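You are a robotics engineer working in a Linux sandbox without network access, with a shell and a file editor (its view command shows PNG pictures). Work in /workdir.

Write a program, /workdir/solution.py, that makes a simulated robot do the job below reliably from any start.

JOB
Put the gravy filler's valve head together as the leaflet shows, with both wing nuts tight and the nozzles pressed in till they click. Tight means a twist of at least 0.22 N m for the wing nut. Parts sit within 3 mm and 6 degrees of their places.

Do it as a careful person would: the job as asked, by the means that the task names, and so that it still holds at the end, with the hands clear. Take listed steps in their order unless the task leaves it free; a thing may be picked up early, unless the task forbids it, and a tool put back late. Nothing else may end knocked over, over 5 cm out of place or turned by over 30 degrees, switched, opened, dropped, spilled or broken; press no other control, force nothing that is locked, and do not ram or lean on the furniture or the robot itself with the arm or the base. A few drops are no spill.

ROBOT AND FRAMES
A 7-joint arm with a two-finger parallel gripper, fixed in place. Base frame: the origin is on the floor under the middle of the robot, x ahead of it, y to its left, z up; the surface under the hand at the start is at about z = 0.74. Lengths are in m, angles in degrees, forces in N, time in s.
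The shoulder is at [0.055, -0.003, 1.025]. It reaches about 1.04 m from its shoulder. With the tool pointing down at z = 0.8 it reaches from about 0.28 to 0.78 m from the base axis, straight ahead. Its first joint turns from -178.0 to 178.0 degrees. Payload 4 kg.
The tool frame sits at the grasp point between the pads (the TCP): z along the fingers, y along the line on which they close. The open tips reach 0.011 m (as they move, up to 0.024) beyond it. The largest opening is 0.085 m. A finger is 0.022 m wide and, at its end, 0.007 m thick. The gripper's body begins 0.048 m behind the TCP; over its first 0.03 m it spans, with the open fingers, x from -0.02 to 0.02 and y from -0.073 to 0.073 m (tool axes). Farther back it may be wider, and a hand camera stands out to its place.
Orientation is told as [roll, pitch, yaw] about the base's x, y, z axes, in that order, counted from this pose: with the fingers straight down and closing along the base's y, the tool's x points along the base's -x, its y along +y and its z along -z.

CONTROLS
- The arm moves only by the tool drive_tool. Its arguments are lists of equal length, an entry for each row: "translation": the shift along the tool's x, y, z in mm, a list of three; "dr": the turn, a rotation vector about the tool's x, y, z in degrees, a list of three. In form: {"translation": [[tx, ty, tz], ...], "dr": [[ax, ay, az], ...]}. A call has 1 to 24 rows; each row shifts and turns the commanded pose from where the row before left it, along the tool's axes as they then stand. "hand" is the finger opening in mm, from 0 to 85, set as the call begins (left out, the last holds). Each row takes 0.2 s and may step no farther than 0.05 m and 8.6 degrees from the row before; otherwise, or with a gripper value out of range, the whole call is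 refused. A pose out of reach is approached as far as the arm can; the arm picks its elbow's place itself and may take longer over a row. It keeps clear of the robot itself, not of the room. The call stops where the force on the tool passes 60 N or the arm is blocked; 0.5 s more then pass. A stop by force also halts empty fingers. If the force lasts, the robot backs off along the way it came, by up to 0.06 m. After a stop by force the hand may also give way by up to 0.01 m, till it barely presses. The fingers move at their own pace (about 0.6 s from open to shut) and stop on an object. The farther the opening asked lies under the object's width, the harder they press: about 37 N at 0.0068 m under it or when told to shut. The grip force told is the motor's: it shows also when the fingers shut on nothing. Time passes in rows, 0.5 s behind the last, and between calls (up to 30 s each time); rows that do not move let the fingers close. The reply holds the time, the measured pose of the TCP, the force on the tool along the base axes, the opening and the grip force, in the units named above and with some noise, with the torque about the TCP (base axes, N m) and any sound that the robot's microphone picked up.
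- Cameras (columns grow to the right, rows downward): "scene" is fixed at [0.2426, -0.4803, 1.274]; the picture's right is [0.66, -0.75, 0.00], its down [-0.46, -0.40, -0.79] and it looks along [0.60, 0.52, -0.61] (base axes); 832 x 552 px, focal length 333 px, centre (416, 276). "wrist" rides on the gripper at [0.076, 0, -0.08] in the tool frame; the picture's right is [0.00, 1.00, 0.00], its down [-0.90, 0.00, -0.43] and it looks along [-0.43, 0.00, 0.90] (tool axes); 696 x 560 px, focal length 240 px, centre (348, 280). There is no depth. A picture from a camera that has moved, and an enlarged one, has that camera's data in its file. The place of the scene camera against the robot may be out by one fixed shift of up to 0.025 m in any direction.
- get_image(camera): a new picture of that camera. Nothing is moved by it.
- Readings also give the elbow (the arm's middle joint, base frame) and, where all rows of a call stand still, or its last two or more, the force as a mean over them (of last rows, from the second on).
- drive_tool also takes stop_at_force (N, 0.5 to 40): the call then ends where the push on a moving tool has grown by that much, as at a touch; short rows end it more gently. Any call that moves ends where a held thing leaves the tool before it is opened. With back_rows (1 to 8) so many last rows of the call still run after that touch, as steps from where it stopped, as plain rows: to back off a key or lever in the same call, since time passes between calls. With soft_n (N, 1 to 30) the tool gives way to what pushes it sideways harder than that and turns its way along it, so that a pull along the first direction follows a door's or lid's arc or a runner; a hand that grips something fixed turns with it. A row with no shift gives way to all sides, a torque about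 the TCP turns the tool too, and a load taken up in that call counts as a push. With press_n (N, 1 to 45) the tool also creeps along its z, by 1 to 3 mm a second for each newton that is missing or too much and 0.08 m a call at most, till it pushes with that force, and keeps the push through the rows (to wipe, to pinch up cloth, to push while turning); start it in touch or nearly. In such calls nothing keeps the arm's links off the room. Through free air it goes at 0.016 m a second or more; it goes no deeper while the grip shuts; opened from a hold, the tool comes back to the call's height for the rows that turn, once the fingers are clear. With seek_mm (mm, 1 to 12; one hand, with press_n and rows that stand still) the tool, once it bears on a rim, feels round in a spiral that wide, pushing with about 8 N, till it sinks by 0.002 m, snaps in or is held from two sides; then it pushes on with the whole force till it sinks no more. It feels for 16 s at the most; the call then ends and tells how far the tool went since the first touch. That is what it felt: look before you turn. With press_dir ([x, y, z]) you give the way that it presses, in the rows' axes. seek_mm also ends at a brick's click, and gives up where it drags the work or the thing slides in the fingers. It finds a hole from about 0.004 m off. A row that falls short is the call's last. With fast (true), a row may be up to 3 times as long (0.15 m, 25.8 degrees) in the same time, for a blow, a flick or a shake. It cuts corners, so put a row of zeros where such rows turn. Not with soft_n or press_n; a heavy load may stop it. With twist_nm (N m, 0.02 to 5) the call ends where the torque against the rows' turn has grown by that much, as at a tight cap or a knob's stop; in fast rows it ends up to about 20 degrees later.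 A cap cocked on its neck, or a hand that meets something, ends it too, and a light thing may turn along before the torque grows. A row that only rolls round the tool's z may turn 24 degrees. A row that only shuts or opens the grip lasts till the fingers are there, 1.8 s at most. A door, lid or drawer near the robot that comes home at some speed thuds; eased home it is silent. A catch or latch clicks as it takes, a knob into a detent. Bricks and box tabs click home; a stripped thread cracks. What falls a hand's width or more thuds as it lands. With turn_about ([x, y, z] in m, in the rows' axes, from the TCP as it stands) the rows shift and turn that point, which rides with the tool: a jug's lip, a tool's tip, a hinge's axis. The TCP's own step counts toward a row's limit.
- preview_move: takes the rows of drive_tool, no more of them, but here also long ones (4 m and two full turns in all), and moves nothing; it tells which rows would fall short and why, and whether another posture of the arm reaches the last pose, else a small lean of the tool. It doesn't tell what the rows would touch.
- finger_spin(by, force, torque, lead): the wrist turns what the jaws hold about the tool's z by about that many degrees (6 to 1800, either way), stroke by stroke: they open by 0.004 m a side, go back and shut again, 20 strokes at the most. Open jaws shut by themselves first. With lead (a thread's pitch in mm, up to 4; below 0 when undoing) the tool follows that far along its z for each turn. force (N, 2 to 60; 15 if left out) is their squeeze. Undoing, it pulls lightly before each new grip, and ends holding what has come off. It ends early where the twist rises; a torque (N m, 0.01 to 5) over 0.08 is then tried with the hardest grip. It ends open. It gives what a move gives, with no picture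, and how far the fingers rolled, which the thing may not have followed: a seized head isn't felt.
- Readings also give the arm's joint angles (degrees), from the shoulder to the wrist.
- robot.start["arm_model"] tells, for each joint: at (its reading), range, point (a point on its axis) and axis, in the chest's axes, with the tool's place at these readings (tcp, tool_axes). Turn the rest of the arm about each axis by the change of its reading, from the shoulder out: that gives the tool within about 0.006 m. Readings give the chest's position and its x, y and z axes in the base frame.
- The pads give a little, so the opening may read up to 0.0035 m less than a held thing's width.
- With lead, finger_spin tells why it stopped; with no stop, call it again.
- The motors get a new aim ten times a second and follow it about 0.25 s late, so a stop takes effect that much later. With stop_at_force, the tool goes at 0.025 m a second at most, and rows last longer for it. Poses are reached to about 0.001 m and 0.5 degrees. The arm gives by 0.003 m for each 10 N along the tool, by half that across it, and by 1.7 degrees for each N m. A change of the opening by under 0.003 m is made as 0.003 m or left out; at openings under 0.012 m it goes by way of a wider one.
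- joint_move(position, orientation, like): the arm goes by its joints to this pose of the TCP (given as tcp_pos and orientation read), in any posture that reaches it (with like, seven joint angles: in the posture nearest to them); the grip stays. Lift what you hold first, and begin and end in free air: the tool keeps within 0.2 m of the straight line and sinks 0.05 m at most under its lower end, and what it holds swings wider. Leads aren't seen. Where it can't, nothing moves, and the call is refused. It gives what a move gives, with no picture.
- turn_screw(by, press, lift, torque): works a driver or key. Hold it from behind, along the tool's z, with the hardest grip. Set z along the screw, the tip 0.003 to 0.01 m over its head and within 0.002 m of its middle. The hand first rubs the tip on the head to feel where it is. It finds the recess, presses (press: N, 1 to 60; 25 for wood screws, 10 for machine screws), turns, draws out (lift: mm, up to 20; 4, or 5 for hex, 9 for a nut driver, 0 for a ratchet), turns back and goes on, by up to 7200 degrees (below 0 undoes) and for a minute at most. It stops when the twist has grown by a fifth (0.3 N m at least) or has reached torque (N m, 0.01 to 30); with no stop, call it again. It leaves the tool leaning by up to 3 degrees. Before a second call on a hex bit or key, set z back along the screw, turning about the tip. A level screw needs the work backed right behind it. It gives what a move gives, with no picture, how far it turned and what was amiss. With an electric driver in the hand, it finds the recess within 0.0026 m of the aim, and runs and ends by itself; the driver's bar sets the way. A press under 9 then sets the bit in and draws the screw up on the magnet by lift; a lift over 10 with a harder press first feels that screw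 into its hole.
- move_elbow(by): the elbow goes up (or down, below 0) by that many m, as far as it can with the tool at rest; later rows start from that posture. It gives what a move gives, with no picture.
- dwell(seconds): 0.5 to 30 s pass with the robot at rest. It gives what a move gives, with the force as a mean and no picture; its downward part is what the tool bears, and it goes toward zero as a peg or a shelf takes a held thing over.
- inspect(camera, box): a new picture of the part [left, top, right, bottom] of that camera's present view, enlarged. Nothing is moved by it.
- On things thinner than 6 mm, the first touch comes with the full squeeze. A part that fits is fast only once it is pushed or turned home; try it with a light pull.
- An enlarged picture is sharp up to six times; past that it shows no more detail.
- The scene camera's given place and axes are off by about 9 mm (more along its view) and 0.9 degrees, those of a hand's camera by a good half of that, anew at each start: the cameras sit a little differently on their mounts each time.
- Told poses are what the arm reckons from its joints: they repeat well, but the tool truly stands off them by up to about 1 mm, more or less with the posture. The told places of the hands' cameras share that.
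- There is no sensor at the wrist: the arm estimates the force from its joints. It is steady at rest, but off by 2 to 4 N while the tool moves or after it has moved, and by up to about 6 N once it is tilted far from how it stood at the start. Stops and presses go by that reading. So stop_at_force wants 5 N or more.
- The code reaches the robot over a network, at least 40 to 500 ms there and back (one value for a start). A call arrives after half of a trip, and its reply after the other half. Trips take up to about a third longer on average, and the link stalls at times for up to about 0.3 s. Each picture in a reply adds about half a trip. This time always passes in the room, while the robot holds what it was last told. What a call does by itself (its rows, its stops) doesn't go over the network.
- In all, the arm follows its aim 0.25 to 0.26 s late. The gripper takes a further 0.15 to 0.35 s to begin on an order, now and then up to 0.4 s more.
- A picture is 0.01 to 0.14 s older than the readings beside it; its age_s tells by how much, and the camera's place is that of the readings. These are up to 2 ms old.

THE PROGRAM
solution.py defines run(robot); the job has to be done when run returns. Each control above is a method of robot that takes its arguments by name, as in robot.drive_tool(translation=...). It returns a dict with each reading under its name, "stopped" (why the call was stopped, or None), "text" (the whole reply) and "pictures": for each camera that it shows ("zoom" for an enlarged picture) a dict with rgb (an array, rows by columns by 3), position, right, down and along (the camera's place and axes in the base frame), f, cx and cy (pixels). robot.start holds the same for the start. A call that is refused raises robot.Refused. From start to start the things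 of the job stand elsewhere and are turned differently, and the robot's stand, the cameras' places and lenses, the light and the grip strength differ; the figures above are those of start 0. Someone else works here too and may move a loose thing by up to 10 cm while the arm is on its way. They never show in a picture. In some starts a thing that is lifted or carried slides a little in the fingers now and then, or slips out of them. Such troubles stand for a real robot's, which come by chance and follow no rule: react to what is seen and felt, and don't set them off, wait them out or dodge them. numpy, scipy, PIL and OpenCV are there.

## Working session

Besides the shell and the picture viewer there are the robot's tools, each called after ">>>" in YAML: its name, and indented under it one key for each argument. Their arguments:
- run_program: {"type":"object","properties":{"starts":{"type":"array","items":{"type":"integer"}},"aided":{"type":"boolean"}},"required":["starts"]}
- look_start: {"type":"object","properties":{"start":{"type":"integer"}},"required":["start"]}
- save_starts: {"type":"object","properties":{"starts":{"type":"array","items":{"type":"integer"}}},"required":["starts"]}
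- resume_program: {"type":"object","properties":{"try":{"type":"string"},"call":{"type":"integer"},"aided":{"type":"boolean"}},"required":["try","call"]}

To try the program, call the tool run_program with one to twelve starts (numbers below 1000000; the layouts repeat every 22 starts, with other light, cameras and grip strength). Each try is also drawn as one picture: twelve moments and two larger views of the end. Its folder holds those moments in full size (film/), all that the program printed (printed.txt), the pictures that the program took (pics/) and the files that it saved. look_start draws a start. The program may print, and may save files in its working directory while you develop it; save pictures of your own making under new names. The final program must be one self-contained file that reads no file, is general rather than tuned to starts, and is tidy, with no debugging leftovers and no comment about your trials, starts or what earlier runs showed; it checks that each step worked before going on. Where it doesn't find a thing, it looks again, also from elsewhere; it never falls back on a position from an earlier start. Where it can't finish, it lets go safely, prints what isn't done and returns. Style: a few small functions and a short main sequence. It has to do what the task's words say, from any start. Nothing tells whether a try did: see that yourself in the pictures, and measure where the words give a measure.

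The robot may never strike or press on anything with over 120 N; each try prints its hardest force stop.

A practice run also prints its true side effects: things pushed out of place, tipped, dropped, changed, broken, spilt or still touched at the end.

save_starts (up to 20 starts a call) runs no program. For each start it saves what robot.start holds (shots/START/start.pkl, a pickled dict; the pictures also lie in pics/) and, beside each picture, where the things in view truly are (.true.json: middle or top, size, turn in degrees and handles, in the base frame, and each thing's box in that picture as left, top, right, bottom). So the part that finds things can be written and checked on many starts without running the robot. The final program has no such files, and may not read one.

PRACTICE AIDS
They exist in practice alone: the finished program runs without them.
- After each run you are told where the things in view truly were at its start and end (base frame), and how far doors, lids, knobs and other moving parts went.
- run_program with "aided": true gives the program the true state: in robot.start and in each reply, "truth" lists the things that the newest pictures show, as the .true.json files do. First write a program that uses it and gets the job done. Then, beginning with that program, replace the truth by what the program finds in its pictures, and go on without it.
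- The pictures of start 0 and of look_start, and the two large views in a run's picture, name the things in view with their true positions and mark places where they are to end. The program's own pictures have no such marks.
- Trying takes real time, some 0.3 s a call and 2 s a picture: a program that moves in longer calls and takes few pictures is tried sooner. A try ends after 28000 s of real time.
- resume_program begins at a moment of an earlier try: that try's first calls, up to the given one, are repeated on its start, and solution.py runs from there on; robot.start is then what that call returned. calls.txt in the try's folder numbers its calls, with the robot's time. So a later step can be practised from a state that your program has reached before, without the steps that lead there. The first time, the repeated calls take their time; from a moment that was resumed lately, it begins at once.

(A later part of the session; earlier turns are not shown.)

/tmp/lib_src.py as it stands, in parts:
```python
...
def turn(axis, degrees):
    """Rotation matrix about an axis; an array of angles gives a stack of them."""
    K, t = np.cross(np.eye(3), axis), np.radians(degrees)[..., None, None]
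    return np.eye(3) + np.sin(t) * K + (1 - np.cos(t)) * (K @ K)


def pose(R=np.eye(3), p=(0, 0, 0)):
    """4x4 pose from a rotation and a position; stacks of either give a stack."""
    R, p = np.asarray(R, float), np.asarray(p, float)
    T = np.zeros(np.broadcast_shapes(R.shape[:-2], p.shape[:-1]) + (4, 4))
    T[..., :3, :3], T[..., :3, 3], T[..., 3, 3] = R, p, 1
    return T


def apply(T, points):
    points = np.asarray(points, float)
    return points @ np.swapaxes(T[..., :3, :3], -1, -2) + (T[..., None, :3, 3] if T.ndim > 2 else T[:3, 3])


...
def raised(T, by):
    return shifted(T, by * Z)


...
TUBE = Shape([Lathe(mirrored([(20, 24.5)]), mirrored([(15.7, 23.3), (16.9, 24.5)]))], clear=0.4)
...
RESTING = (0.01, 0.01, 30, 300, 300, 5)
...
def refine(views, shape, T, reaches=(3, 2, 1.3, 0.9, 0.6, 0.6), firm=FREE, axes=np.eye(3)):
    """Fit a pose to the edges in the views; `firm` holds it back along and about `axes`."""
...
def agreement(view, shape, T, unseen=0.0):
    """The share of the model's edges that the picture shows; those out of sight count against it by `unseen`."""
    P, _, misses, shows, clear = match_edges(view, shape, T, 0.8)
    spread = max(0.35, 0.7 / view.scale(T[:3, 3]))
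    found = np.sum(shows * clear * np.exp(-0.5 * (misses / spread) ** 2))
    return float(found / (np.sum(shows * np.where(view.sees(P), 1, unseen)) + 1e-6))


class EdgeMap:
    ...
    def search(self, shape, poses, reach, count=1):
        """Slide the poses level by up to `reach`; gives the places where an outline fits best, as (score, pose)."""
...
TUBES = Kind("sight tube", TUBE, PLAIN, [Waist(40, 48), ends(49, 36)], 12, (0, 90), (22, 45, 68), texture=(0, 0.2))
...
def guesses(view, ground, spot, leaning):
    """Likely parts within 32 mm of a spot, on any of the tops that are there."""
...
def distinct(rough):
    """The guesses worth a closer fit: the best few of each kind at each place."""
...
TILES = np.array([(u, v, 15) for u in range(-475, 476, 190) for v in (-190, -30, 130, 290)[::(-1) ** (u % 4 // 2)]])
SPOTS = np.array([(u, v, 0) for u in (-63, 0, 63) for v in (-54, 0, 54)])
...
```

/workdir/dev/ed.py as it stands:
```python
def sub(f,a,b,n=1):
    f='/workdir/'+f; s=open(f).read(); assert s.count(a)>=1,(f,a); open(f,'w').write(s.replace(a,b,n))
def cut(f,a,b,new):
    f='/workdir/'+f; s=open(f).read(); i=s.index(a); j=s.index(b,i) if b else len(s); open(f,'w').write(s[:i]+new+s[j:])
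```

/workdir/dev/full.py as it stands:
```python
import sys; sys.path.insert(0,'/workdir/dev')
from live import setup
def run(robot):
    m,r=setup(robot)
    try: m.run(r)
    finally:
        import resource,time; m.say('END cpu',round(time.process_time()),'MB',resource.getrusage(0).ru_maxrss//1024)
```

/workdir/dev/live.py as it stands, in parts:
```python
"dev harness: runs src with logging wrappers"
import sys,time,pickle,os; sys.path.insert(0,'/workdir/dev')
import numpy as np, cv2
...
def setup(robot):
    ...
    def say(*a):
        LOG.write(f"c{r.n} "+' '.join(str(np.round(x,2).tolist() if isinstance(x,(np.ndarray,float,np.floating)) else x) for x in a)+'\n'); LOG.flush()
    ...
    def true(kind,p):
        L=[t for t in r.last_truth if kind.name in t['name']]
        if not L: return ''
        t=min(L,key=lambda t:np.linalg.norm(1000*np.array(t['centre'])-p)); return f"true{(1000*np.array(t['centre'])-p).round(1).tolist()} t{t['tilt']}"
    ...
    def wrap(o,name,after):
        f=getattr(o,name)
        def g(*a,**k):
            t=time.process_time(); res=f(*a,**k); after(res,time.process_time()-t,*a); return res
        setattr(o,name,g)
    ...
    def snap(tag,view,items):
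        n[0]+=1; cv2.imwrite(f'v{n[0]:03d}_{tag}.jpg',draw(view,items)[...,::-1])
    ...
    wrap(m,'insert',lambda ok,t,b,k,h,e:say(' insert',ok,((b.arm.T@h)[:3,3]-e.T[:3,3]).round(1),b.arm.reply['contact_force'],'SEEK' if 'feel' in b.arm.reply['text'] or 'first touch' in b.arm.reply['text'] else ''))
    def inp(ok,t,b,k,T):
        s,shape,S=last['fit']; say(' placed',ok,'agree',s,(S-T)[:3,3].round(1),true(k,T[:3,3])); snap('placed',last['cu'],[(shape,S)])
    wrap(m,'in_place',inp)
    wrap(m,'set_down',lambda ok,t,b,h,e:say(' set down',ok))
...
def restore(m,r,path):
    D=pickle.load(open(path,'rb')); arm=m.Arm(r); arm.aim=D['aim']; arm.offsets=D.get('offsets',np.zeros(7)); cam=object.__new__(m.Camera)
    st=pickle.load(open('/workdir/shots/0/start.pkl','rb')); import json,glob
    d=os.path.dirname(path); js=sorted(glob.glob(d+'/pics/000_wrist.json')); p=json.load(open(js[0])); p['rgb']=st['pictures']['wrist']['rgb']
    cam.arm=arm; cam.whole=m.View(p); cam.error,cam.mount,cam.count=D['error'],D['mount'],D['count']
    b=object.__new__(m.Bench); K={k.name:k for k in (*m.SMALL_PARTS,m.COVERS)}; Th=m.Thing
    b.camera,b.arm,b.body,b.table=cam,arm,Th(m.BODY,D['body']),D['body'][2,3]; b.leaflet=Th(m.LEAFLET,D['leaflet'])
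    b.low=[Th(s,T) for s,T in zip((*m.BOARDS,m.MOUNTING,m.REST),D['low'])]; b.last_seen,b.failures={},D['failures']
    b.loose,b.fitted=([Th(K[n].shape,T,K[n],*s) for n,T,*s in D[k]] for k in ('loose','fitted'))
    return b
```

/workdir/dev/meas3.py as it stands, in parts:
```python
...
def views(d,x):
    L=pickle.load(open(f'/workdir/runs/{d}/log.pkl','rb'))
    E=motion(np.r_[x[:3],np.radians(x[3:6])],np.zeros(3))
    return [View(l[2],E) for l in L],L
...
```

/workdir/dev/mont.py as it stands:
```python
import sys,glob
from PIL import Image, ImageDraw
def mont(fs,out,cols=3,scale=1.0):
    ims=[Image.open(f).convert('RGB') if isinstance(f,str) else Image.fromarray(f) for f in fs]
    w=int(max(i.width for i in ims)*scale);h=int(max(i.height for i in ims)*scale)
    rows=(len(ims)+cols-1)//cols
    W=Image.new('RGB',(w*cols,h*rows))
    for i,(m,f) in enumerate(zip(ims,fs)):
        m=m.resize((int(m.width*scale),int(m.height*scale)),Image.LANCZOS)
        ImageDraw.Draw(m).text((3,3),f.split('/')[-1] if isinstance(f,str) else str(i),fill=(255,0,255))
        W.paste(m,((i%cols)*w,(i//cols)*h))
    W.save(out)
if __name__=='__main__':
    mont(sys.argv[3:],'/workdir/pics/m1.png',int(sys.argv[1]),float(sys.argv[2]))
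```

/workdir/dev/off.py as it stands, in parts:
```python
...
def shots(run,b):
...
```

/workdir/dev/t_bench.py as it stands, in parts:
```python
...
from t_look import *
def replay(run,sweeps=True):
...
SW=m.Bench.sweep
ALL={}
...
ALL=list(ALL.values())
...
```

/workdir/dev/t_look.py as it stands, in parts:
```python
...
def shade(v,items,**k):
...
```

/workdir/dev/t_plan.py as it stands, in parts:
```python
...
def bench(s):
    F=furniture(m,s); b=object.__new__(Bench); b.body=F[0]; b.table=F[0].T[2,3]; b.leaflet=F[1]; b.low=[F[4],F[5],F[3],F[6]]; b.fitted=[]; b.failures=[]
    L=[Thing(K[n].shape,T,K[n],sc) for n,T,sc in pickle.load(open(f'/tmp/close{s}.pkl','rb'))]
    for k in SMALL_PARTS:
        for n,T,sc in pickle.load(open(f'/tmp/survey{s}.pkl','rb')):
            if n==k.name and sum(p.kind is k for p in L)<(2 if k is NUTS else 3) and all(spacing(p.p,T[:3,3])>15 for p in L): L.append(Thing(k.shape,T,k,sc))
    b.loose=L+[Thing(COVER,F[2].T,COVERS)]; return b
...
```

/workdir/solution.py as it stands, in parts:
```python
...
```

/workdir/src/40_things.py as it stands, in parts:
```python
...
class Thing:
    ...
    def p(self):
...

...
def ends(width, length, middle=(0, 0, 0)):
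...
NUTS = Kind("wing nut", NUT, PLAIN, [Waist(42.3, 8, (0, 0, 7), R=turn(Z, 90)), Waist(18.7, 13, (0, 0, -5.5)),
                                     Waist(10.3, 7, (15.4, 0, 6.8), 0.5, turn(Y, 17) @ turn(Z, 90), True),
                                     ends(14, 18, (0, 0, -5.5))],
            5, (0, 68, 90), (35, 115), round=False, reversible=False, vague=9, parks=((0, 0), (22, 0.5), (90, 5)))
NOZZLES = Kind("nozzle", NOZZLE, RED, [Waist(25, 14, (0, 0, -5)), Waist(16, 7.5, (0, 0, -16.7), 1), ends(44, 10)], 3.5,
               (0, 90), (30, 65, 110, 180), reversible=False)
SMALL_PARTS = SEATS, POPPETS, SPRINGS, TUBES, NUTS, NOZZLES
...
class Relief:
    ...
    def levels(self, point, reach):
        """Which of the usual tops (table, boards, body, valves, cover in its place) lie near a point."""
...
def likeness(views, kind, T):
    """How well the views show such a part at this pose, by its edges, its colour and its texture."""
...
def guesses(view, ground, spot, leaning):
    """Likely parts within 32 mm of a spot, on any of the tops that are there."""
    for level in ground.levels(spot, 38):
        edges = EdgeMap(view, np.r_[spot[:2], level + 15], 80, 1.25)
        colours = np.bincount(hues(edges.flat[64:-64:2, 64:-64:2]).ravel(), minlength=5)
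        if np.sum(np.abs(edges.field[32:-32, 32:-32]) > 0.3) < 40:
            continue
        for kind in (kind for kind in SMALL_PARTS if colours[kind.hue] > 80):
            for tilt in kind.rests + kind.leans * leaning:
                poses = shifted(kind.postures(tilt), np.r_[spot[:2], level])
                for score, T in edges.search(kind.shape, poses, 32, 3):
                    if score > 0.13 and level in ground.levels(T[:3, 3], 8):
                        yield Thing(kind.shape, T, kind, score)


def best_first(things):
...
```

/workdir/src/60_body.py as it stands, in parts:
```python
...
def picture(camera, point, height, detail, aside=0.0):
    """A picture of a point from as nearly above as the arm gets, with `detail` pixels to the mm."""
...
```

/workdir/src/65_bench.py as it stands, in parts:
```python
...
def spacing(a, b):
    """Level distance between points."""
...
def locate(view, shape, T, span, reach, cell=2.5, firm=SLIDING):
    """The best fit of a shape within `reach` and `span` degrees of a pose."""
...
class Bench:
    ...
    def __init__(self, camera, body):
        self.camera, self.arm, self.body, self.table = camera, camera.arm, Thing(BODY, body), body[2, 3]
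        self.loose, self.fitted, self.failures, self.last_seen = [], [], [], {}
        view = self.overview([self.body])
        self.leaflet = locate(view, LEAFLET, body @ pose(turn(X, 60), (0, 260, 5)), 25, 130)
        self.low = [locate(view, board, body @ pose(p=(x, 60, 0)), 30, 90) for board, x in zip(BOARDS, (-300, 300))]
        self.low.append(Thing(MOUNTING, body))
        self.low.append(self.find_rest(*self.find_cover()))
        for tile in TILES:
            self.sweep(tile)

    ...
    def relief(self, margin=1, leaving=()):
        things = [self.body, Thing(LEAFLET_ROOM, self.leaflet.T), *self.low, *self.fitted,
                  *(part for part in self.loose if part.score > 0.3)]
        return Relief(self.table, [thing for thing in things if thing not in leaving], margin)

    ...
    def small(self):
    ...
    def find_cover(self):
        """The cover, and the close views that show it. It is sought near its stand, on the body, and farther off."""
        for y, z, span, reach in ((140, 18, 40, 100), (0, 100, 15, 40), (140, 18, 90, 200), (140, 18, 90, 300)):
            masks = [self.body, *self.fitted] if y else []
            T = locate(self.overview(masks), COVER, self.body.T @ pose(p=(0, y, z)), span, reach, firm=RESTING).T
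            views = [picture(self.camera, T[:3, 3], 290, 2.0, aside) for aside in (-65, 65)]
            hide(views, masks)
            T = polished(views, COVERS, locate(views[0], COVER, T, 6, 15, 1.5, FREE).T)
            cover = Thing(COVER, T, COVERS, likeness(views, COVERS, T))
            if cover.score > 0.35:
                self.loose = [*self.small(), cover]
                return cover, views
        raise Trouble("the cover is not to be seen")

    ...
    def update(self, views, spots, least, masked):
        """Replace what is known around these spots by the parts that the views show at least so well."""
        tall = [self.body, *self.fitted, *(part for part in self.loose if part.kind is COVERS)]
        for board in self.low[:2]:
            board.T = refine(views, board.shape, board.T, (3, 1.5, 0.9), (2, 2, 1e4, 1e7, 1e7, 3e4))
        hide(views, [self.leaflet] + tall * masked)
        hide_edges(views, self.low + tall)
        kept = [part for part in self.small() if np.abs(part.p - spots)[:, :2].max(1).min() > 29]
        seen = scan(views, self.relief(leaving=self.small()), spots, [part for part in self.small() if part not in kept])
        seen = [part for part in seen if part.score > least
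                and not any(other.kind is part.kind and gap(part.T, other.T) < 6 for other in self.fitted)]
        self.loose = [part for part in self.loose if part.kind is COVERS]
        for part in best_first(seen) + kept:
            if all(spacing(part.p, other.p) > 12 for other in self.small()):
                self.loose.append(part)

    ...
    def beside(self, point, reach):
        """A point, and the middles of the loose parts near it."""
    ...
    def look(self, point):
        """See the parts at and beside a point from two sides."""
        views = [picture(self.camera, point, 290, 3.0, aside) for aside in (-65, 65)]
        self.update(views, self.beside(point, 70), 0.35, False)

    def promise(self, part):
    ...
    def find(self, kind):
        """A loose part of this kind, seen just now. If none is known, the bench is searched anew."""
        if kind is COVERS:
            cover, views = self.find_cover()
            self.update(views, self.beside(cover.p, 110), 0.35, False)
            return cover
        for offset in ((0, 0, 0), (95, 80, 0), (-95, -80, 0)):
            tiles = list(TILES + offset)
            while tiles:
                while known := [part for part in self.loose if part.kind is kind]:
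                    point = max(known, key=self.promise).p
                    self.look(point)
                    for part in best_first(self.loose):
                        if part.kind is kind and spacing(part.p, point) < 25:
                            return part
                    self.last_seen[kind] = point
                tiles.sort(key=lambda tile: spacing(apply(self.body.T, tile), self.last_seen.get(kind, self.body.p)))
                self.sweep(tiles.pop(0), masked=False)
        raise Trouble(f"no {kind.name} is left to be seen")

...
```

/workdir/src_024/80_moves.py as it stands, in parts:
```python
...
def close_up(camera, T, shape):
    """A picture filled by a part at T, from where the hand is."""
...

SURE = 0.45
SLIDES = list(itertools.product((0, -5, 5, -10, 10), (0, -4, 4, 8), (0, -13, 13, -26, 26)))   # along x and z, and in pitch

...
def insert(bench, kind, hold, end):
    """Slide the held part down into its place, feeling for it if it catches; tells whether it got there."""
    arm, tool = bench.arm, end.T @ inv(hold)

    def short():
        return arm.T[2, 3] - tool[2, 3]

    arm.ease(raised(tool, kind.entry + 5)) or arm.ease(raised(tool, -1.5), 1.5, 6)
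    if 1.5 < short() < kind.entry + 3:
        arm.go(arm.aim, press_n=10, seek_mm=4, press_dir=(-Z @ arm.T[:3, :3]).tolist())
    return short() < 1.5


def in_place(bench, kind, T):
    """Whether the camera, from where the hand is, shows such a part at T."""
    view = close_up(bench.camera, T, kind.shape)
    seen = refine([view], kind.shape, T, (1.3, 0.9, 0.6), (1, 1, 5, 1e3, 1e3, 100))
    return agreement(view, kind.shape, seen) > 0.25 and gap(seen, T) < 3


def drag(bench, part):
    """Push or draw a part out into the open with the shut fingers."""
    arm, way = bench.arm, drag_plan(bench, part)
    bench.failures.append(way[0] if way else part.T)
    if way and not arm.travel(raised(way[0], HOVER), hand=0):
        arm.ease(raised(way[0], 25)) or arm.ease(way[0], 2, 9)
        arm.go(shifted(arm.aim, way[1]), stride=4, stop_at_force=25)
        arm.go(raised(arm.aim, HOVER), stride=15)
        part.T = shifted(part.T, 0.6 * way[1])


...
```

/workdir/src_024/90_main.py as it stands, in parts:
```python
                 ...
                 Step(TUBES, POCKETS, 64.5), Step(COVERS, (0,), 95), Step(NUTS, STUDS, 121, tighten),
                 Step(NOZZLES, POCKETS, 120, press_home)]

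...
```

```bash
cd /workdir && cp -r src src_025pre && cat > /tmp/e1.py <<'EOF'
exec(open('/workdir/dev/ed.py').read())
cut('src/80_moves.py','def in_place(','def drag(','''def presence(views, kind, T):
    """How well the views show such a part within a few mm of T. A clear one goes by its edges alone."""
    seen = refine(views, kind.shape, T, (2, 1.3, 0.9, 0.6), (1, 1, 5, 300, 300, 100))
    if gap(seen, T) > 3.5:
        return 0.0
    return np.mean([agreement(view, kind.shape, seen) for view in views]) if kind.shape.clear else likeness(views, kind, seen)


def in_place(bench, kind, T):
    """Whether such a part is seen at T from where the hand is or, in doubt, from two sides."""
    return (presence([close_up(bench.camera, T, kind.shape)], kind, T) > 0.4
            or presence(two_sides(bench.camera, T[:3, 3]), kind, T) > 0.33)


''')
sub('src/80_moves.py','SURE = 0.45\n','SURE = 0.45   # the agreement from which a held part is taken not to have slid\n')
sub('src/80_moves.py','raised(tool, -1.5), 1.5, 6','raised(tool, -2), 1.5, 6')
s=open('/workdir/src/60_body.py').read()
open('/workdir/src/60_body.py','w').write(s+'''

def two_sides(camera, point, detail=3.0):
    """A pair of close pictures of a point."""
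    return [picture(camera, point, 290, detail, aside) for aside in (-65, 65)]
''')
sub('src/65_bench.py','views = [picture(self.camera, T[:3, 3], 290, 2.0, aside) for aside in (-65, 65)]','views = two_sides(self.camera, T[:3, 3], 2.0)')
sub('src/65_bench.py','''        views = [picture(self.camera, point, 290, 3.0, aside) for aside in (-65, 65)]
        self.update(views, self.beside(point, 70), 0.35, False)''','''        self.update(two_sides(self.camera, point), self.beside(point, 70), 0.35, False)''')
sub('src/65_bench.py','self.leaflet = locate(view, LEAFLET, body @ pose(turn(X, 60), (0, 260, 5)), 25, 130)','self.leaflet = Thing(LEAFLET_ROOM, locate(view, LEAFLET, body @ pose(turn(X, 60), (0, 260, 5)), 25, 130).T)')
sub('src/65_bench.py','''        things = [self.body, Thing(LEAFLET_ROOM, self.leaflet.T), *self.low, *self.fitted,
                  *(part for part in self.loose if part.score > 0.3)]''','''        things = [self.body, self.leaflet, *self.low, *self.fitted, *(part for part in self.loose if part.score > 0.3)]''')
sub('src/65_bench.py','''        for offset in ((0, 0, 0), (95, 80, 0), (-95, -80, 0)):
''','''        for offset, least in (((0, 0, 0), 0.05), ((95, 80, 0), -0.6), ((-95, -80, 0), -np.inf)):
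''')
sub('src/65_bench.py','while known := [part for part in self.loose if part.kind is kind]:','while known := [part for part in self.loose if part.kind is kind and self.promise(part) > least]:')
sub('src/65_bench.py','If none is known, the bench is searched anew.','If no promising one is known, the bench is searched anew.')
sub('src/40_things.py','ends(44, 10)], 3.5,','ends(44, 10)], 6.5,')
sub('src/90_main.py','POCKETS, 120, press_home','POCKETS, 117, press_home')
sub('dev/live.py','Th(m.LEAFLET,D','Th(m.LEAFLET_ROOM,D')
sub('dev/live.py','''    def inp(ok,t,b,k,T):
        s,shape,S=last['fit']; say(' placed',ok,'agree',s,(S-T)[:3,3].round(1),true(k,T[:3,3])); snap('placed',last['cu'],[(shape,S)])
    wrap(m,'in_place',inp)''','''    def pres(p,t,views,k,T):
        s,shape,S=last['fit']; say(' placed',len(views),k.name[:3],'score',p,(S-T)[:3,3].round(1),true(k,T[:3,3])); snap('placed',views[-1],[(shape,S)])
    wrap(m,'presence',pres)''')
EOF
python /tmp/e1.py; cat dev/t_look.py; cat > /tmp/t59.py <<'EOF'
import sys; sys.path.insert(0,'/workdir/dev')
from t_bench import *
for run in sys.argv[1:]:
    t=time.time(); b0,b=replay(run)
    print(run,round(time.time()-t))
    for k in SMALL_PARTS:
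        print('  ',k.name,[(p.p.round().astype(int).tolist(),round(p.score,2)) for p in best_first(b.loose) if p.kind is k][:6])
EOF
OMP_NUM_THREADS=1 python /tmp/t59.py 024_start59; ls runs/024_start59 | grep -v '^v\|^state\|^hold'
```

```text
from mkplaced import *
def full(run,n):
    "state before call n, recalibrated"
    f=max((os.path.basename(f)[:-4] for f in glob.glob(f'/workdir/runs/{run}/state*.pkl') if int(os.path.basename(f)[5:-4])<=n),key=lambda s:int(s[5:]))
    b=state(run+'/'+f); r=[v for k,v in R.items() if k.split('_')[1]==run.split('_')[1]]
    if r and not b.arm.offsets.any():
        r=r[0]; M=r['body']@inv(b.body.T); b.camera.error,b.arm.offsets,b.table=r['error'],r['offsets'],r['body'][2,3]
        for t in (b.body,b.leaflet,*b.low,*b.fitted,*b.loose): t.T=M@t.T
    return b
def shade(v,items,**k):
    im=draw(v,items,**k); return np.where(v.free[...,None]>0,im,im//2)
if __name__=='__main__':
    run='024_start57'; b=full(run,1760); S=shots(run,b); ks=[k for k in sorted(S) if k>1757][:2]; print(ks)
    views=[S[k]() for k in ks]; p=[x for x in b.loose if x.kind is NOZZLES]; print([x.p for x in p],[x.p for x in b.those(NOZZLES)])
    b.unfit(b.those(NOZZLES)[-1])
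    b.update(views,b.beside(p[0].p,70),0.2,False)
    print([(q.kind.name,round(q.score,2),q.p.round(),round(angle(q.T[:3,2],Z))) for q in b.loose if spacing(q.p,b.body.p)<120])
    mont([shade(v,[(q.shape,q.T) for q in b.loose]) for v in views],'/workdir/pics/m1.png',2,1)
    g=b.relief(leaving=b.small())
    for v in views:
        for q in distinct(x for s in b.beside(p[0].p,70) for x in guesses(v,g,s,True)):
            if q.kind is NOZZLES:
                T=refine(views,q.shape,q.T); print(round(q.score,2),q.p,round(angle(q.T[:3,2],Z)),'->',T[:3,3],round(angle(T[:3,2],Z)),round(likeness(views,NOZZLES,T),2))
024_start59 37
   valve seat [([792, 308, 751], 0.71), ([461, 320, 751], 0.66), ([565, 221, 769], 0.63)]
   poppet [([433, 94, 759], 0.56), ([649, 435, 759], 0.54), ([612, 51, 759], 0.48)]
   spring [([753, 47, 753], 0.74), ([484, 230, 753], 0.72), ([716, 218, 771], 0.71)]
   sight tube [([548, -226, 760], 0.83), ([730, -519, 765], 0.64), ([570, -267, 778], 0.27), ([646, -184, 760], 0.27), ([566, -474, 778], 0.26), ([276, -162, 760], 0.26)]
   wing nut [([497, -345, 750], 0.61), ([721, -350, 768], 0.58), ([682, -431, 772], 0.26)]
   nozzle [([425, -444, 753], 0.64), ([680, -192, 753], 0.52), ([431, 27, 753], 0.37)]
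calls.txt
film
film.png
log.txt
pics
printed.txt
solution.py
trace.txt
```

```bash
cd /workdir && cat dev/util.py; cat > /tmp/t59b.py <<'EOF'
import sys; sys.path.insert(0,'/workdir/dev')
from t_bench import *
run='024_start59'
b0,b=replay(run,False)
S=shots(run,b0); n=31; ks=[k for k in sorted(S) if k>n][3:27]
P=np.array([689.,-421,783]); ims=[]
for k,tile in zip(ks,TILES):
    sp=apply(b.body.T,tile+SPOTS)
    if spacing(sp,P).min()<70:
        v=S[k](); print(k,tile,spacing(sp,P).min())
        b.update([v],sp,0.1,True); T=pose(p=P); T=refine([v],TUBE,T,firm=RESTING); print(T[:3,3],agreement(v,TUBE,T,0.75),likeness([v],TUBES,T))
        g=b.relief(leaving=b.small())
        print([(q.kind.name,round(q.score,2),q.p.round()) for q in distinct(x for s in sp for x in guesses(v,g,s,False)) if spacing(q.p,P)<30])
        ims.append(shade(v,[(TUBE,T)])); ims.append(v.rgb)
mont(ims,'/workdir/pics/m1.png',2,1)
EOF
OMP_NUM_THREADS=1 python /tmp/t59b.py
```

```text
import glob,pickle,sys,types,time
import numpy as np, cv2
sys.path.insert(0,'/workdir/dev')
from mont import mont
np.set_printoptions(precision=2,suppress=True,linewidth=200)
def source(): return ''.join(open(f).read() for f in sorted(glob.glob('/workdir/src/*.py')))
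def load():
    m=types.ModuleType('lib'); sys.modules['lib']=m
    open('/tmp/lib_src.py','w').write(source())
    exec(compile(source(),'/tmp/lib_src.py','exec'),m.__dict__); return m
def draw(view,items,zoom=1,crop=None,gamma=1):
    im=cv2.resize(view.rgb,None,fx=zoom,fy=zoom,interpolation=cv2.INTER_CUBIC)
    if gamma!=1: im=(255*(im/255)**gamma).astype(np.uint8)
    for it in items:
        shape,T=it[:2]; col=it[2] if len(it)>2 else (255,0,255)
        P,D,w=(a[0] for a in shape.outline(T[None],view.eye))
        for p,ww in zip((view.project(P)+0.5)*zoom-0.5,w):
            if ww>0.1 and abs(p).max()<9000: cv2.circle(im,(int(p[0]*16),int(p[1]*16)),12,col,-1,cv2.LINE_AA,4)
        if len(it)>3:
            p=view.project(T[:3,3])*zoom
            if abs(p).max()<9000: cv2.putText(im,it[3],(int(p[0])+12,int(p[1])-12),0,0.45,col,1,cv2.LINE_AA)
    if crop is not None:
        c=view.project(crop[0])*zoom; h=int(crop[1]*view.scale(crop[0])*zoom)
        im=cv2.getRectSubPix(im,(2*h,2*h),(float(c[0]),float(c[1])))
        if len(crop)>2: im=cv2.resize(im,(crop[2],crop[2]),interpolation=cv2.INTER_AREA)
    return im
import json
def runpics(d,pat='zoom'):
    out=[]
    for f in sorted(glob.glob(f'/workdir/runs/{d}/pics/*{pat}.png')):
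        p=json.load(open(f[:-4]+'.json')); p['rgb']=cv2.imread(f)[...,::-1].copy(); out.append(p)
    return out
class FakeCam:
    pass
def offline_cam(m,d):
    c=object.__new__(m.Camera); c.error=np.eye(4)
    s=int(d.split('start')[1]); st=pickle.load(open(f'/workdir/shots/{s}/start.pkl','rb'))
    a=m.Arm(types.SimpleNamespace(start=st)); c.__init__(a); return c
import os
def dataset(m,s):
    d=[x for x in glob.glob(f'/workdir/runs/*_start{s}') if os.path.exists(x+'/data.pkl')][0]
    D=pickle.load(open(d+'/data.pkl','rb')); cam=offline_cam(m,os.path.basename(d)); cam.error=D['error']; cam.mount=D['mount']
    def view(i):
        tag,p,w,T=D['log'][i]; return cam.view({**p,'rgb':cv2.imdecode(p['rgb'],1)},w)
    D['view']=view; D['cam']=cam
    D['idx']=lambda name:[i for i,l in enumerate(D['log']) if l[0]==name or (isinstance(l[0],tuple) and l[0][0]==name)]
    return D
def furniture(m,s):
    f=pickle.load(open('/workdir/dev/furn.pkl','rb'))[s]; Th=m.Thing
    return [Th(m.BODY,f['body']),Th(m.LEAFLET,f['leaflet']),Th(m.COVER,f['cover']),Th(m.MOUNTING,f['body']),Th(m.BOARDS[0],f['b0']),Th(m.BOARDS[1],f['b1']),Th(m.REST,f['rest'])]
97 [285 130  15] 24.845977317920127
[ 689. -421.  783.] 0.0 0.0
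[]
106 [475 130  15] 42.50070233550574
[ 689. -421.  783.] 0.0 0.0
[]
```

View /workdir/pics/m1.png

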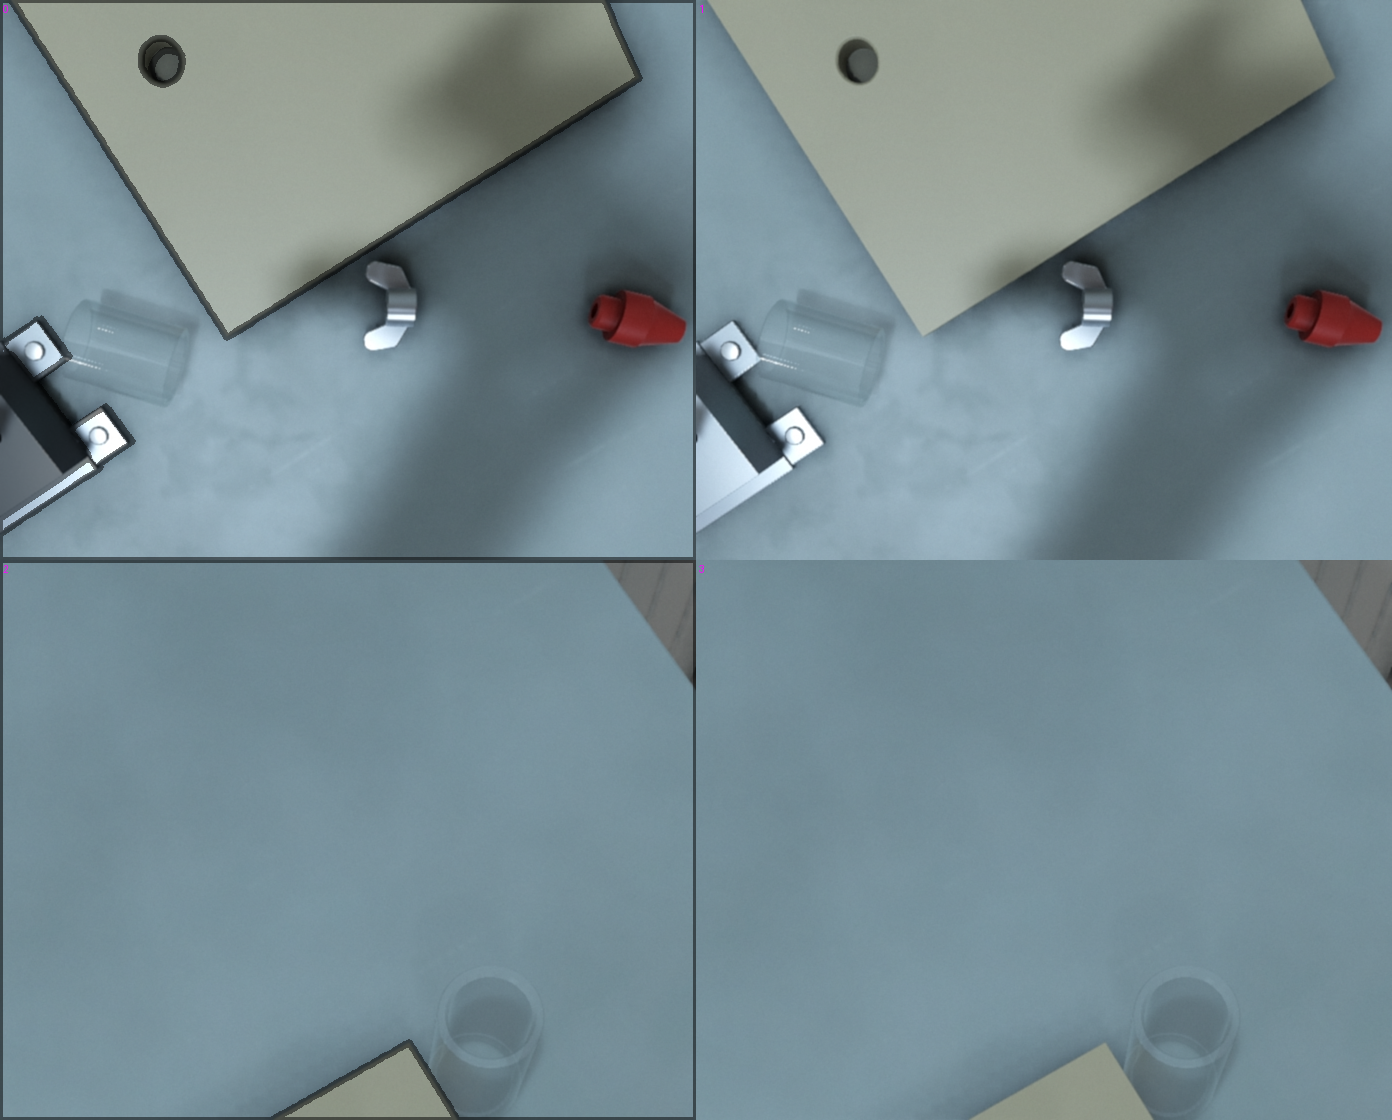

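```bash
cd /workdir && sed -i 's/\[3:27\]/[4:28]/' /tmp/t59b.py && OMP_NUM_THREADS=1 python /tmp/t59b.py
```

```text
100 [285 130  15] 24.845977317920127
[ 689.54 -422.89  783.  ] 0.5867216079193907 0.8214102510871468
[('sight tube', np.float32(0.52), array([ 690., -424.,  783.])), ('wing nut', np.float32(0.3), array([ 685., -416.,  768.])), ('spring', np.float32(0.29), array([ 690., -430.,  767.])), ('wing nut', np.float32(0.29), array([ 690., -415.,  768.])), ('wing nut', np.float32(0.29), array([ 688., -417.,  772.])), ('spring', np.float32(0.28), array([ 690., -411.,  767.])), ('wing nut', np.float32(0.27), array([ 697., -429.,  768.])), ('spring', np.float32(0.26), array([ 683., -414.,  767.])), ('poppet', np.float32(0.24), array([ 691., -424.,  777.])), ('wing nut', np.float32(0.22), array([ 700., -431.,  768.])), ('spring', np.float32(0.21), array([ 694., -423.,  771.]))]
109 [475 130  15] 42.50070233550574
[ 689.25 -422.54  783.  ] 0.5347703865374727 0.7486785411524617
[('spring', np.float32(0.29), array([ 710., -429.,  767.])), ('wing nut', np.float32(0.26), array([ 683., -430.,  772.])), ('spring', np.float32(0.26), array([ 701., -429.,  767.])), ('wing nut', np.float32(0.25), array([ 704., -429.,  768.])), ('spring', np.float32(0.25), array([ 701., -430.,  771.])), ('wing nut', np.float32(0.25), array([ 704., -429.,  768.])), ('spring', np.float32(0.24), array([ 678., -429.,  767.])), ('poppet', np.float32(0.24), array([ 698., -430.,  771.])), ('poppet', np.float32(0.24), array([ 690., -438.,  770.])), ('spring', np.float32(0.23), array([ 691., -448.,  771.])), ('poppet', np.float32(0.23), array([ 695., -430.,  777.])), ('wing nut', np.float32(0.23), array([ 688., -431.,  768.])), ('wing nut', np.float32(0.22), array([ 688., -441.,  768.])), ('poppet', np.float32(0.22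), array([ 700., -431.,  771.])), ('poppet', np.float32(0.21), array([ 685., -430.,  771.])), ('sight tube', np.float32(0.2), array([ 692., -430.,  778.])), ('sight tube', np.float32(0.18), array([ 702., -430.,  778.])), ('sight tube', np.float32(0.16), array([ 712., -430.,  778.])), ('sight tube', np.float32(0.15), array([ 701., -430.,  778.]))]
```

View /workdir/pics/m1.png

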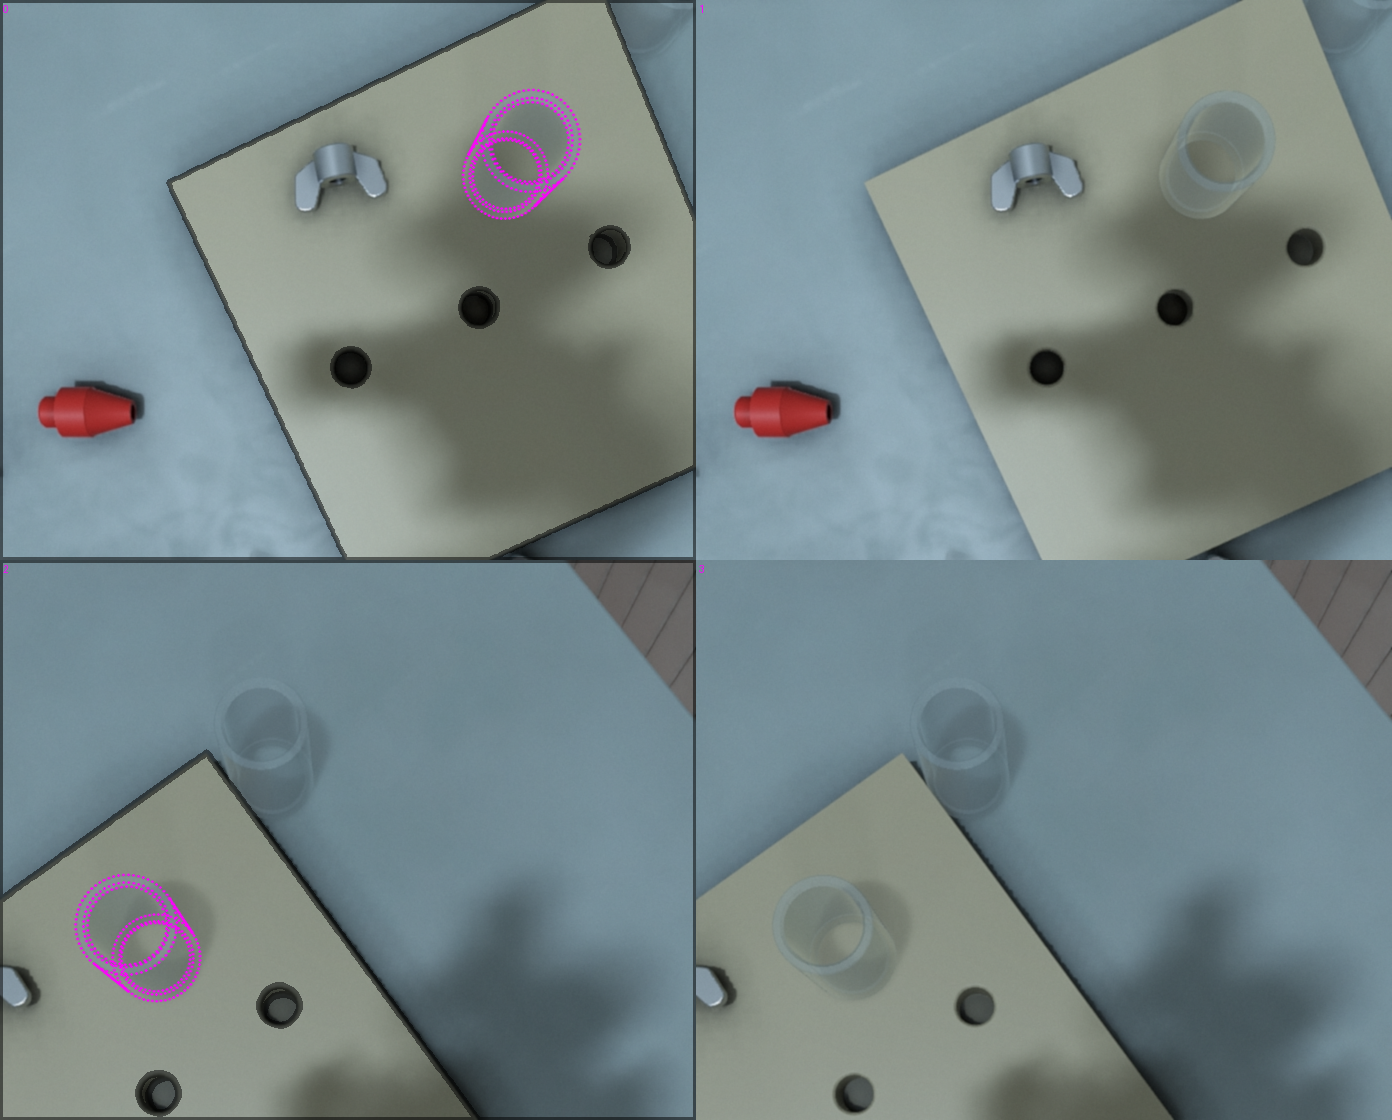

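```bash
cd /workdir && cat > /tmp/t_recall.py <<'EOF'
import sys; sys.path.insert(0,'/workdir/dev')
from t_bench import *
tag,half=sys.argv[1],int(sys.argv[2]); out={}
for run in ALL[half::2]:
    t=time.time(); b0,b=replay(run)
    out[run]=[(p.kind.name,p.T,p.score) for p in b.loose]
    line=''
    for k in SMALL_PARTS:
        s=[round(p.score,2) for p in best_first(b.loose) if p.kind is k]; n=2 if k is NUTS else 3
        line+=f' {k.name[:3]} {s[n-1] if len(s)>=n else 0:.2f}/{s[n] if len(s)>n else 0:.2f}'
    print(run,round(time.time()-t),line,len(b.loose),flush=True)
pickle.dump(out,open(f'/tmp/recall_{tag}{half}.pkl','wb'))
EOF
cat > /tmp/e2.py <<'EOF'
exec(open('/workdir/dev/ed.py').read())
sub('src/65_bench.py','for part in best_first(seen) + kept:','for part in best_first(seen + kept):')
sub('src/40_things.py','within 32 mm of a spot','within 40 mm of a spot')
sub('src/40_things.py','ground.levels(spot, 38)','ground.levels(spot, 44)')
sub('src/40_things.py','level + 15], 80, 1.25)','level + 15], 90, 1.25)')
sub('src/40_things.py','edges.search(kind.shape, poses, 32, 3)','edges.search(kind.shape, poses, 40, 3)')
EOF
python /tmp/e2.py; export OMP_NUM_THREADS=1; (python /tmp/t_recall.py a 0 > /tmp/ra0.txt 2>&1 &) ; sleep 5; timeout 570 python /tmp/t_recall.py a 1 > /tmp/ra1.txt 2>&1; cat /tmp/ra?.txt
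```

```text
020_start0 51  val 0.61/0.00 pop 0.56/0.00 spr 0.51/0.00 sig 0.65/0.34 win 0.58/0.00 noz 0.36/0.00 26
020_start10 39  val 0.48/0.00 pop 0.52/0.00 spr 0.57/0.00 sig 0.46/0.27 win 0.37/0.26 noz 0.69/0.00 23
020_start3 43  val 0.78/0.00 pop 0.42/0.00 spr 0.60/0.00 sig 0.55/0.33 win 0.56/0.27 noz 0.76/0.28 27
024_start26 45  val 0.50/0.00 pop 0.52/0.00 spr 0.43/0.00 sig 0.56/0.34 win 0.36/0.26 noz 0.68/0.00 27
023_start30 38  val 0.54/0.00 pop 0.55/0.00 spr 0.58/0.00 sig 0.59/0.35 win 0.35/0.28 noz 0.67/0.00 25
023_start34 37  val 0.57/0.00 pop 0.54/0.00 spr 0.59/0.00 sig 0.47/0.27 win 0.53/0.00 noz 0.58/0.00 21
023_start39 36  val 0.52/0.00 pop 0.59/0.00 spr 0.57/0.00 sig 0.57/0.00 win 0.59/0.29 noz 0.64/0.00 19
023_start44 44  val 0.56/0.00 pop 0.53/0.00 spr 0.55/0.00 sig 0.53/0.31 win 0.51/0.28 noz 0.49/0.00 27
024_start47 35  val 0.66/0.00 pop 0.39/0.00 spr 0.51/0.00 sig 0.30/0.27 win 0.65/0.26 noz 0.63/0.00 20
024_start50 42  val 0.52/0.00 pop 0.51/0.00 spr 0.57/0.00 sig 0.47/0.29 win 0.53/0.00 noz 0.64/0.00 21
024_start55 40  val 0.59/0.00 pop 0.39/0.32 spr 0.68/0.00 sig 0.74/0.30 win 0.59/0.28 noz 0.62/0.00 24
020_start1 41  val 0.68/0.00 pop 0.56/0.00 spr 0.56/0.00 sig 0.62/0.29 win 0.50/0.00 noz 0.63/0.00 24
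020_start11 50  val 0.62/0.00 pop 0.45/0.00 spr 0.63/0.33 sig 0.79/0.29 win 0.59/0.29 noz 0.57/0.00 28
020_start9 38  val 0.63/0.00 pop 0.59/0.26 spr 0.55/0.00 sig 0.60/0.27 win 0.58/0.00 noz 0.76/0.00 20
023_start29 43  val 0.56/0.00 pop 0.53/0.00 spr 0.49/0.00 sig 0.53/0.30 win 0.35/0.31 noz 0.63/0.00 21
024_start31 40  val 0.63/0.00 pop 0.53/0.00 spr 0.62/0.00 sig 0.63/0.31 win 0.56/0.29 noz 0.80/0.00 28
024_start36 37  val 0.53/0.00 pop 0.60/0.26 spr 0.51/0.00 sig 0.54/0.31 win 0.49/0.00 noz 0.67/0.00 23
024_start42 42  val 0.55/0.00 pop 0.59/0.00 spr 0.59/0.00 sig 0.66/0.28 win 0.52/0.27 noz 0.59/0.00 22
023_start46 39  val 0.63/0.00 pop 0.53/0.00 spr 0.58/0.00 sig 0.65/0.26 win 0.48/0.26 noz 0.62/0.00 21
024_start49 35  val 0.46/0.00 pop 0.51/0.00 spr 0.54/0.00 sig 0.44/0.32 win 0.57/0.00 noz 0.56/0.00 20
024_start54 49  val 0.51/0.00 pop 0.57/0.00 spr 0.50/0.00 sig 0.62/0.33 win 0.40/0.28 noz 0.36/0.00 32
024_start57 36  val 0.70/0.00 pop 0.58/0.00 spr 0.59/0.00 sig 0.37/0.30 win 0.49/0.27 noz 0.56/0.00 22
024_start60 37  val 0.59/0.00 pop 0.56/0.29 spr 0.59/0.00 sig 0.57/0.34 win 0.60/0.27 noz 0.64/0.00 23
```

```bash
cd /workdir && cat /tmp/ra0.txt | tail -1; ls /tmp/close*.pkl | wc -l; sed -i 's/b.leaflet=F\[1\]/b.leaflet=Thing(LEAFLET_ROOM,F[1].T)/' dev/t_plan.py; export OMP_NUM_THREADS=1; (python dev/t_plan.py x 0 1 2 3 4 5 6 7 8 9 10 > /tmp/p0.txt 2>&1 &); timeout 570 python dev/t_plan.py x 11 12 13 14 15 16 17 18 19 20 21 > /tmp/p1.txt 2>&1; sleep 20; cat /tmp/p0.txt /tmp/p1.txt
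```

```text
024_start59 41  val 0.63/0.00 pop 0.48/0.00 spr 0.67/0.00 sig 0.64/0.27 win 0.58/0.00 noz 0.52/0.00 21
22
Still running in the background as job /tmp/bash_jobs.1000/3eee7fb4ebdb (pid 10400).
```

```bash
cat /tmp/p0.txt /tmp/p1.txt
```

```text
[1419, 2059, 1415, 907, 5325, 2653, 18630]
0 82s  win 0.9L win 2.4r noz 2.1L noz 0.4L noz 1.9L
1 31s  sig 1.6u noz 2.8L noz 1.5u
2 107s  win 3.3L win 2.4r win 3.0L win 2.4r noz 0.5L
3 85s  win 0.8r win 3.1L win 2.4r noz 0.4L
4 82s  val 0.8L val 1.3u spr 0.6L [win t90 r840 drag[-42. -35.]] win 2.4r noz 0.6L
5 67s  win 3.0L win 2.4r noz 0.4L noz 0.4L
6 75s  val 2.0L val 1.3u win 1.9r win 0.9r noz 3.5u(t90 w25 33/60 o12/12)
[1419, 2059, 1415, 907, 5325, 2653, 18630]
11 82s  win 1.6r win 1.3r noz 0.4L noz 0.4L noz 1.9u
12 97s  val 2.4u [win t0 r770 drag[  3. -20.]] win 3.0L win 2.4r noz 0.9L
13 51s  win 2.4L win 2.4r
14 107s  val 0.8u spr 0.4L [cov t19 r626 drag[47. 17.]] cov 4.7(t19 w48 19/0 o6/12) win 2.4r win 1.9r noz 0.6L noz 2.2L
15 34s  win 1.9r
16 86s  win 2.4r win 2.1L win 2.4r noz 0.4L
17 77s  val 1.2u [pop t62 r595 drag[ 7. 39.]] win 4.6u(t90 w10 64/28 o12/12) noz 2.3L noz 5.2L(t90 w16 15/15 o4/12)
```

```bash
cd /workdir && pkill -f t_plan; cp -r src src_025; cp dev/full.py solution.py
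```

```text
(no output)
```

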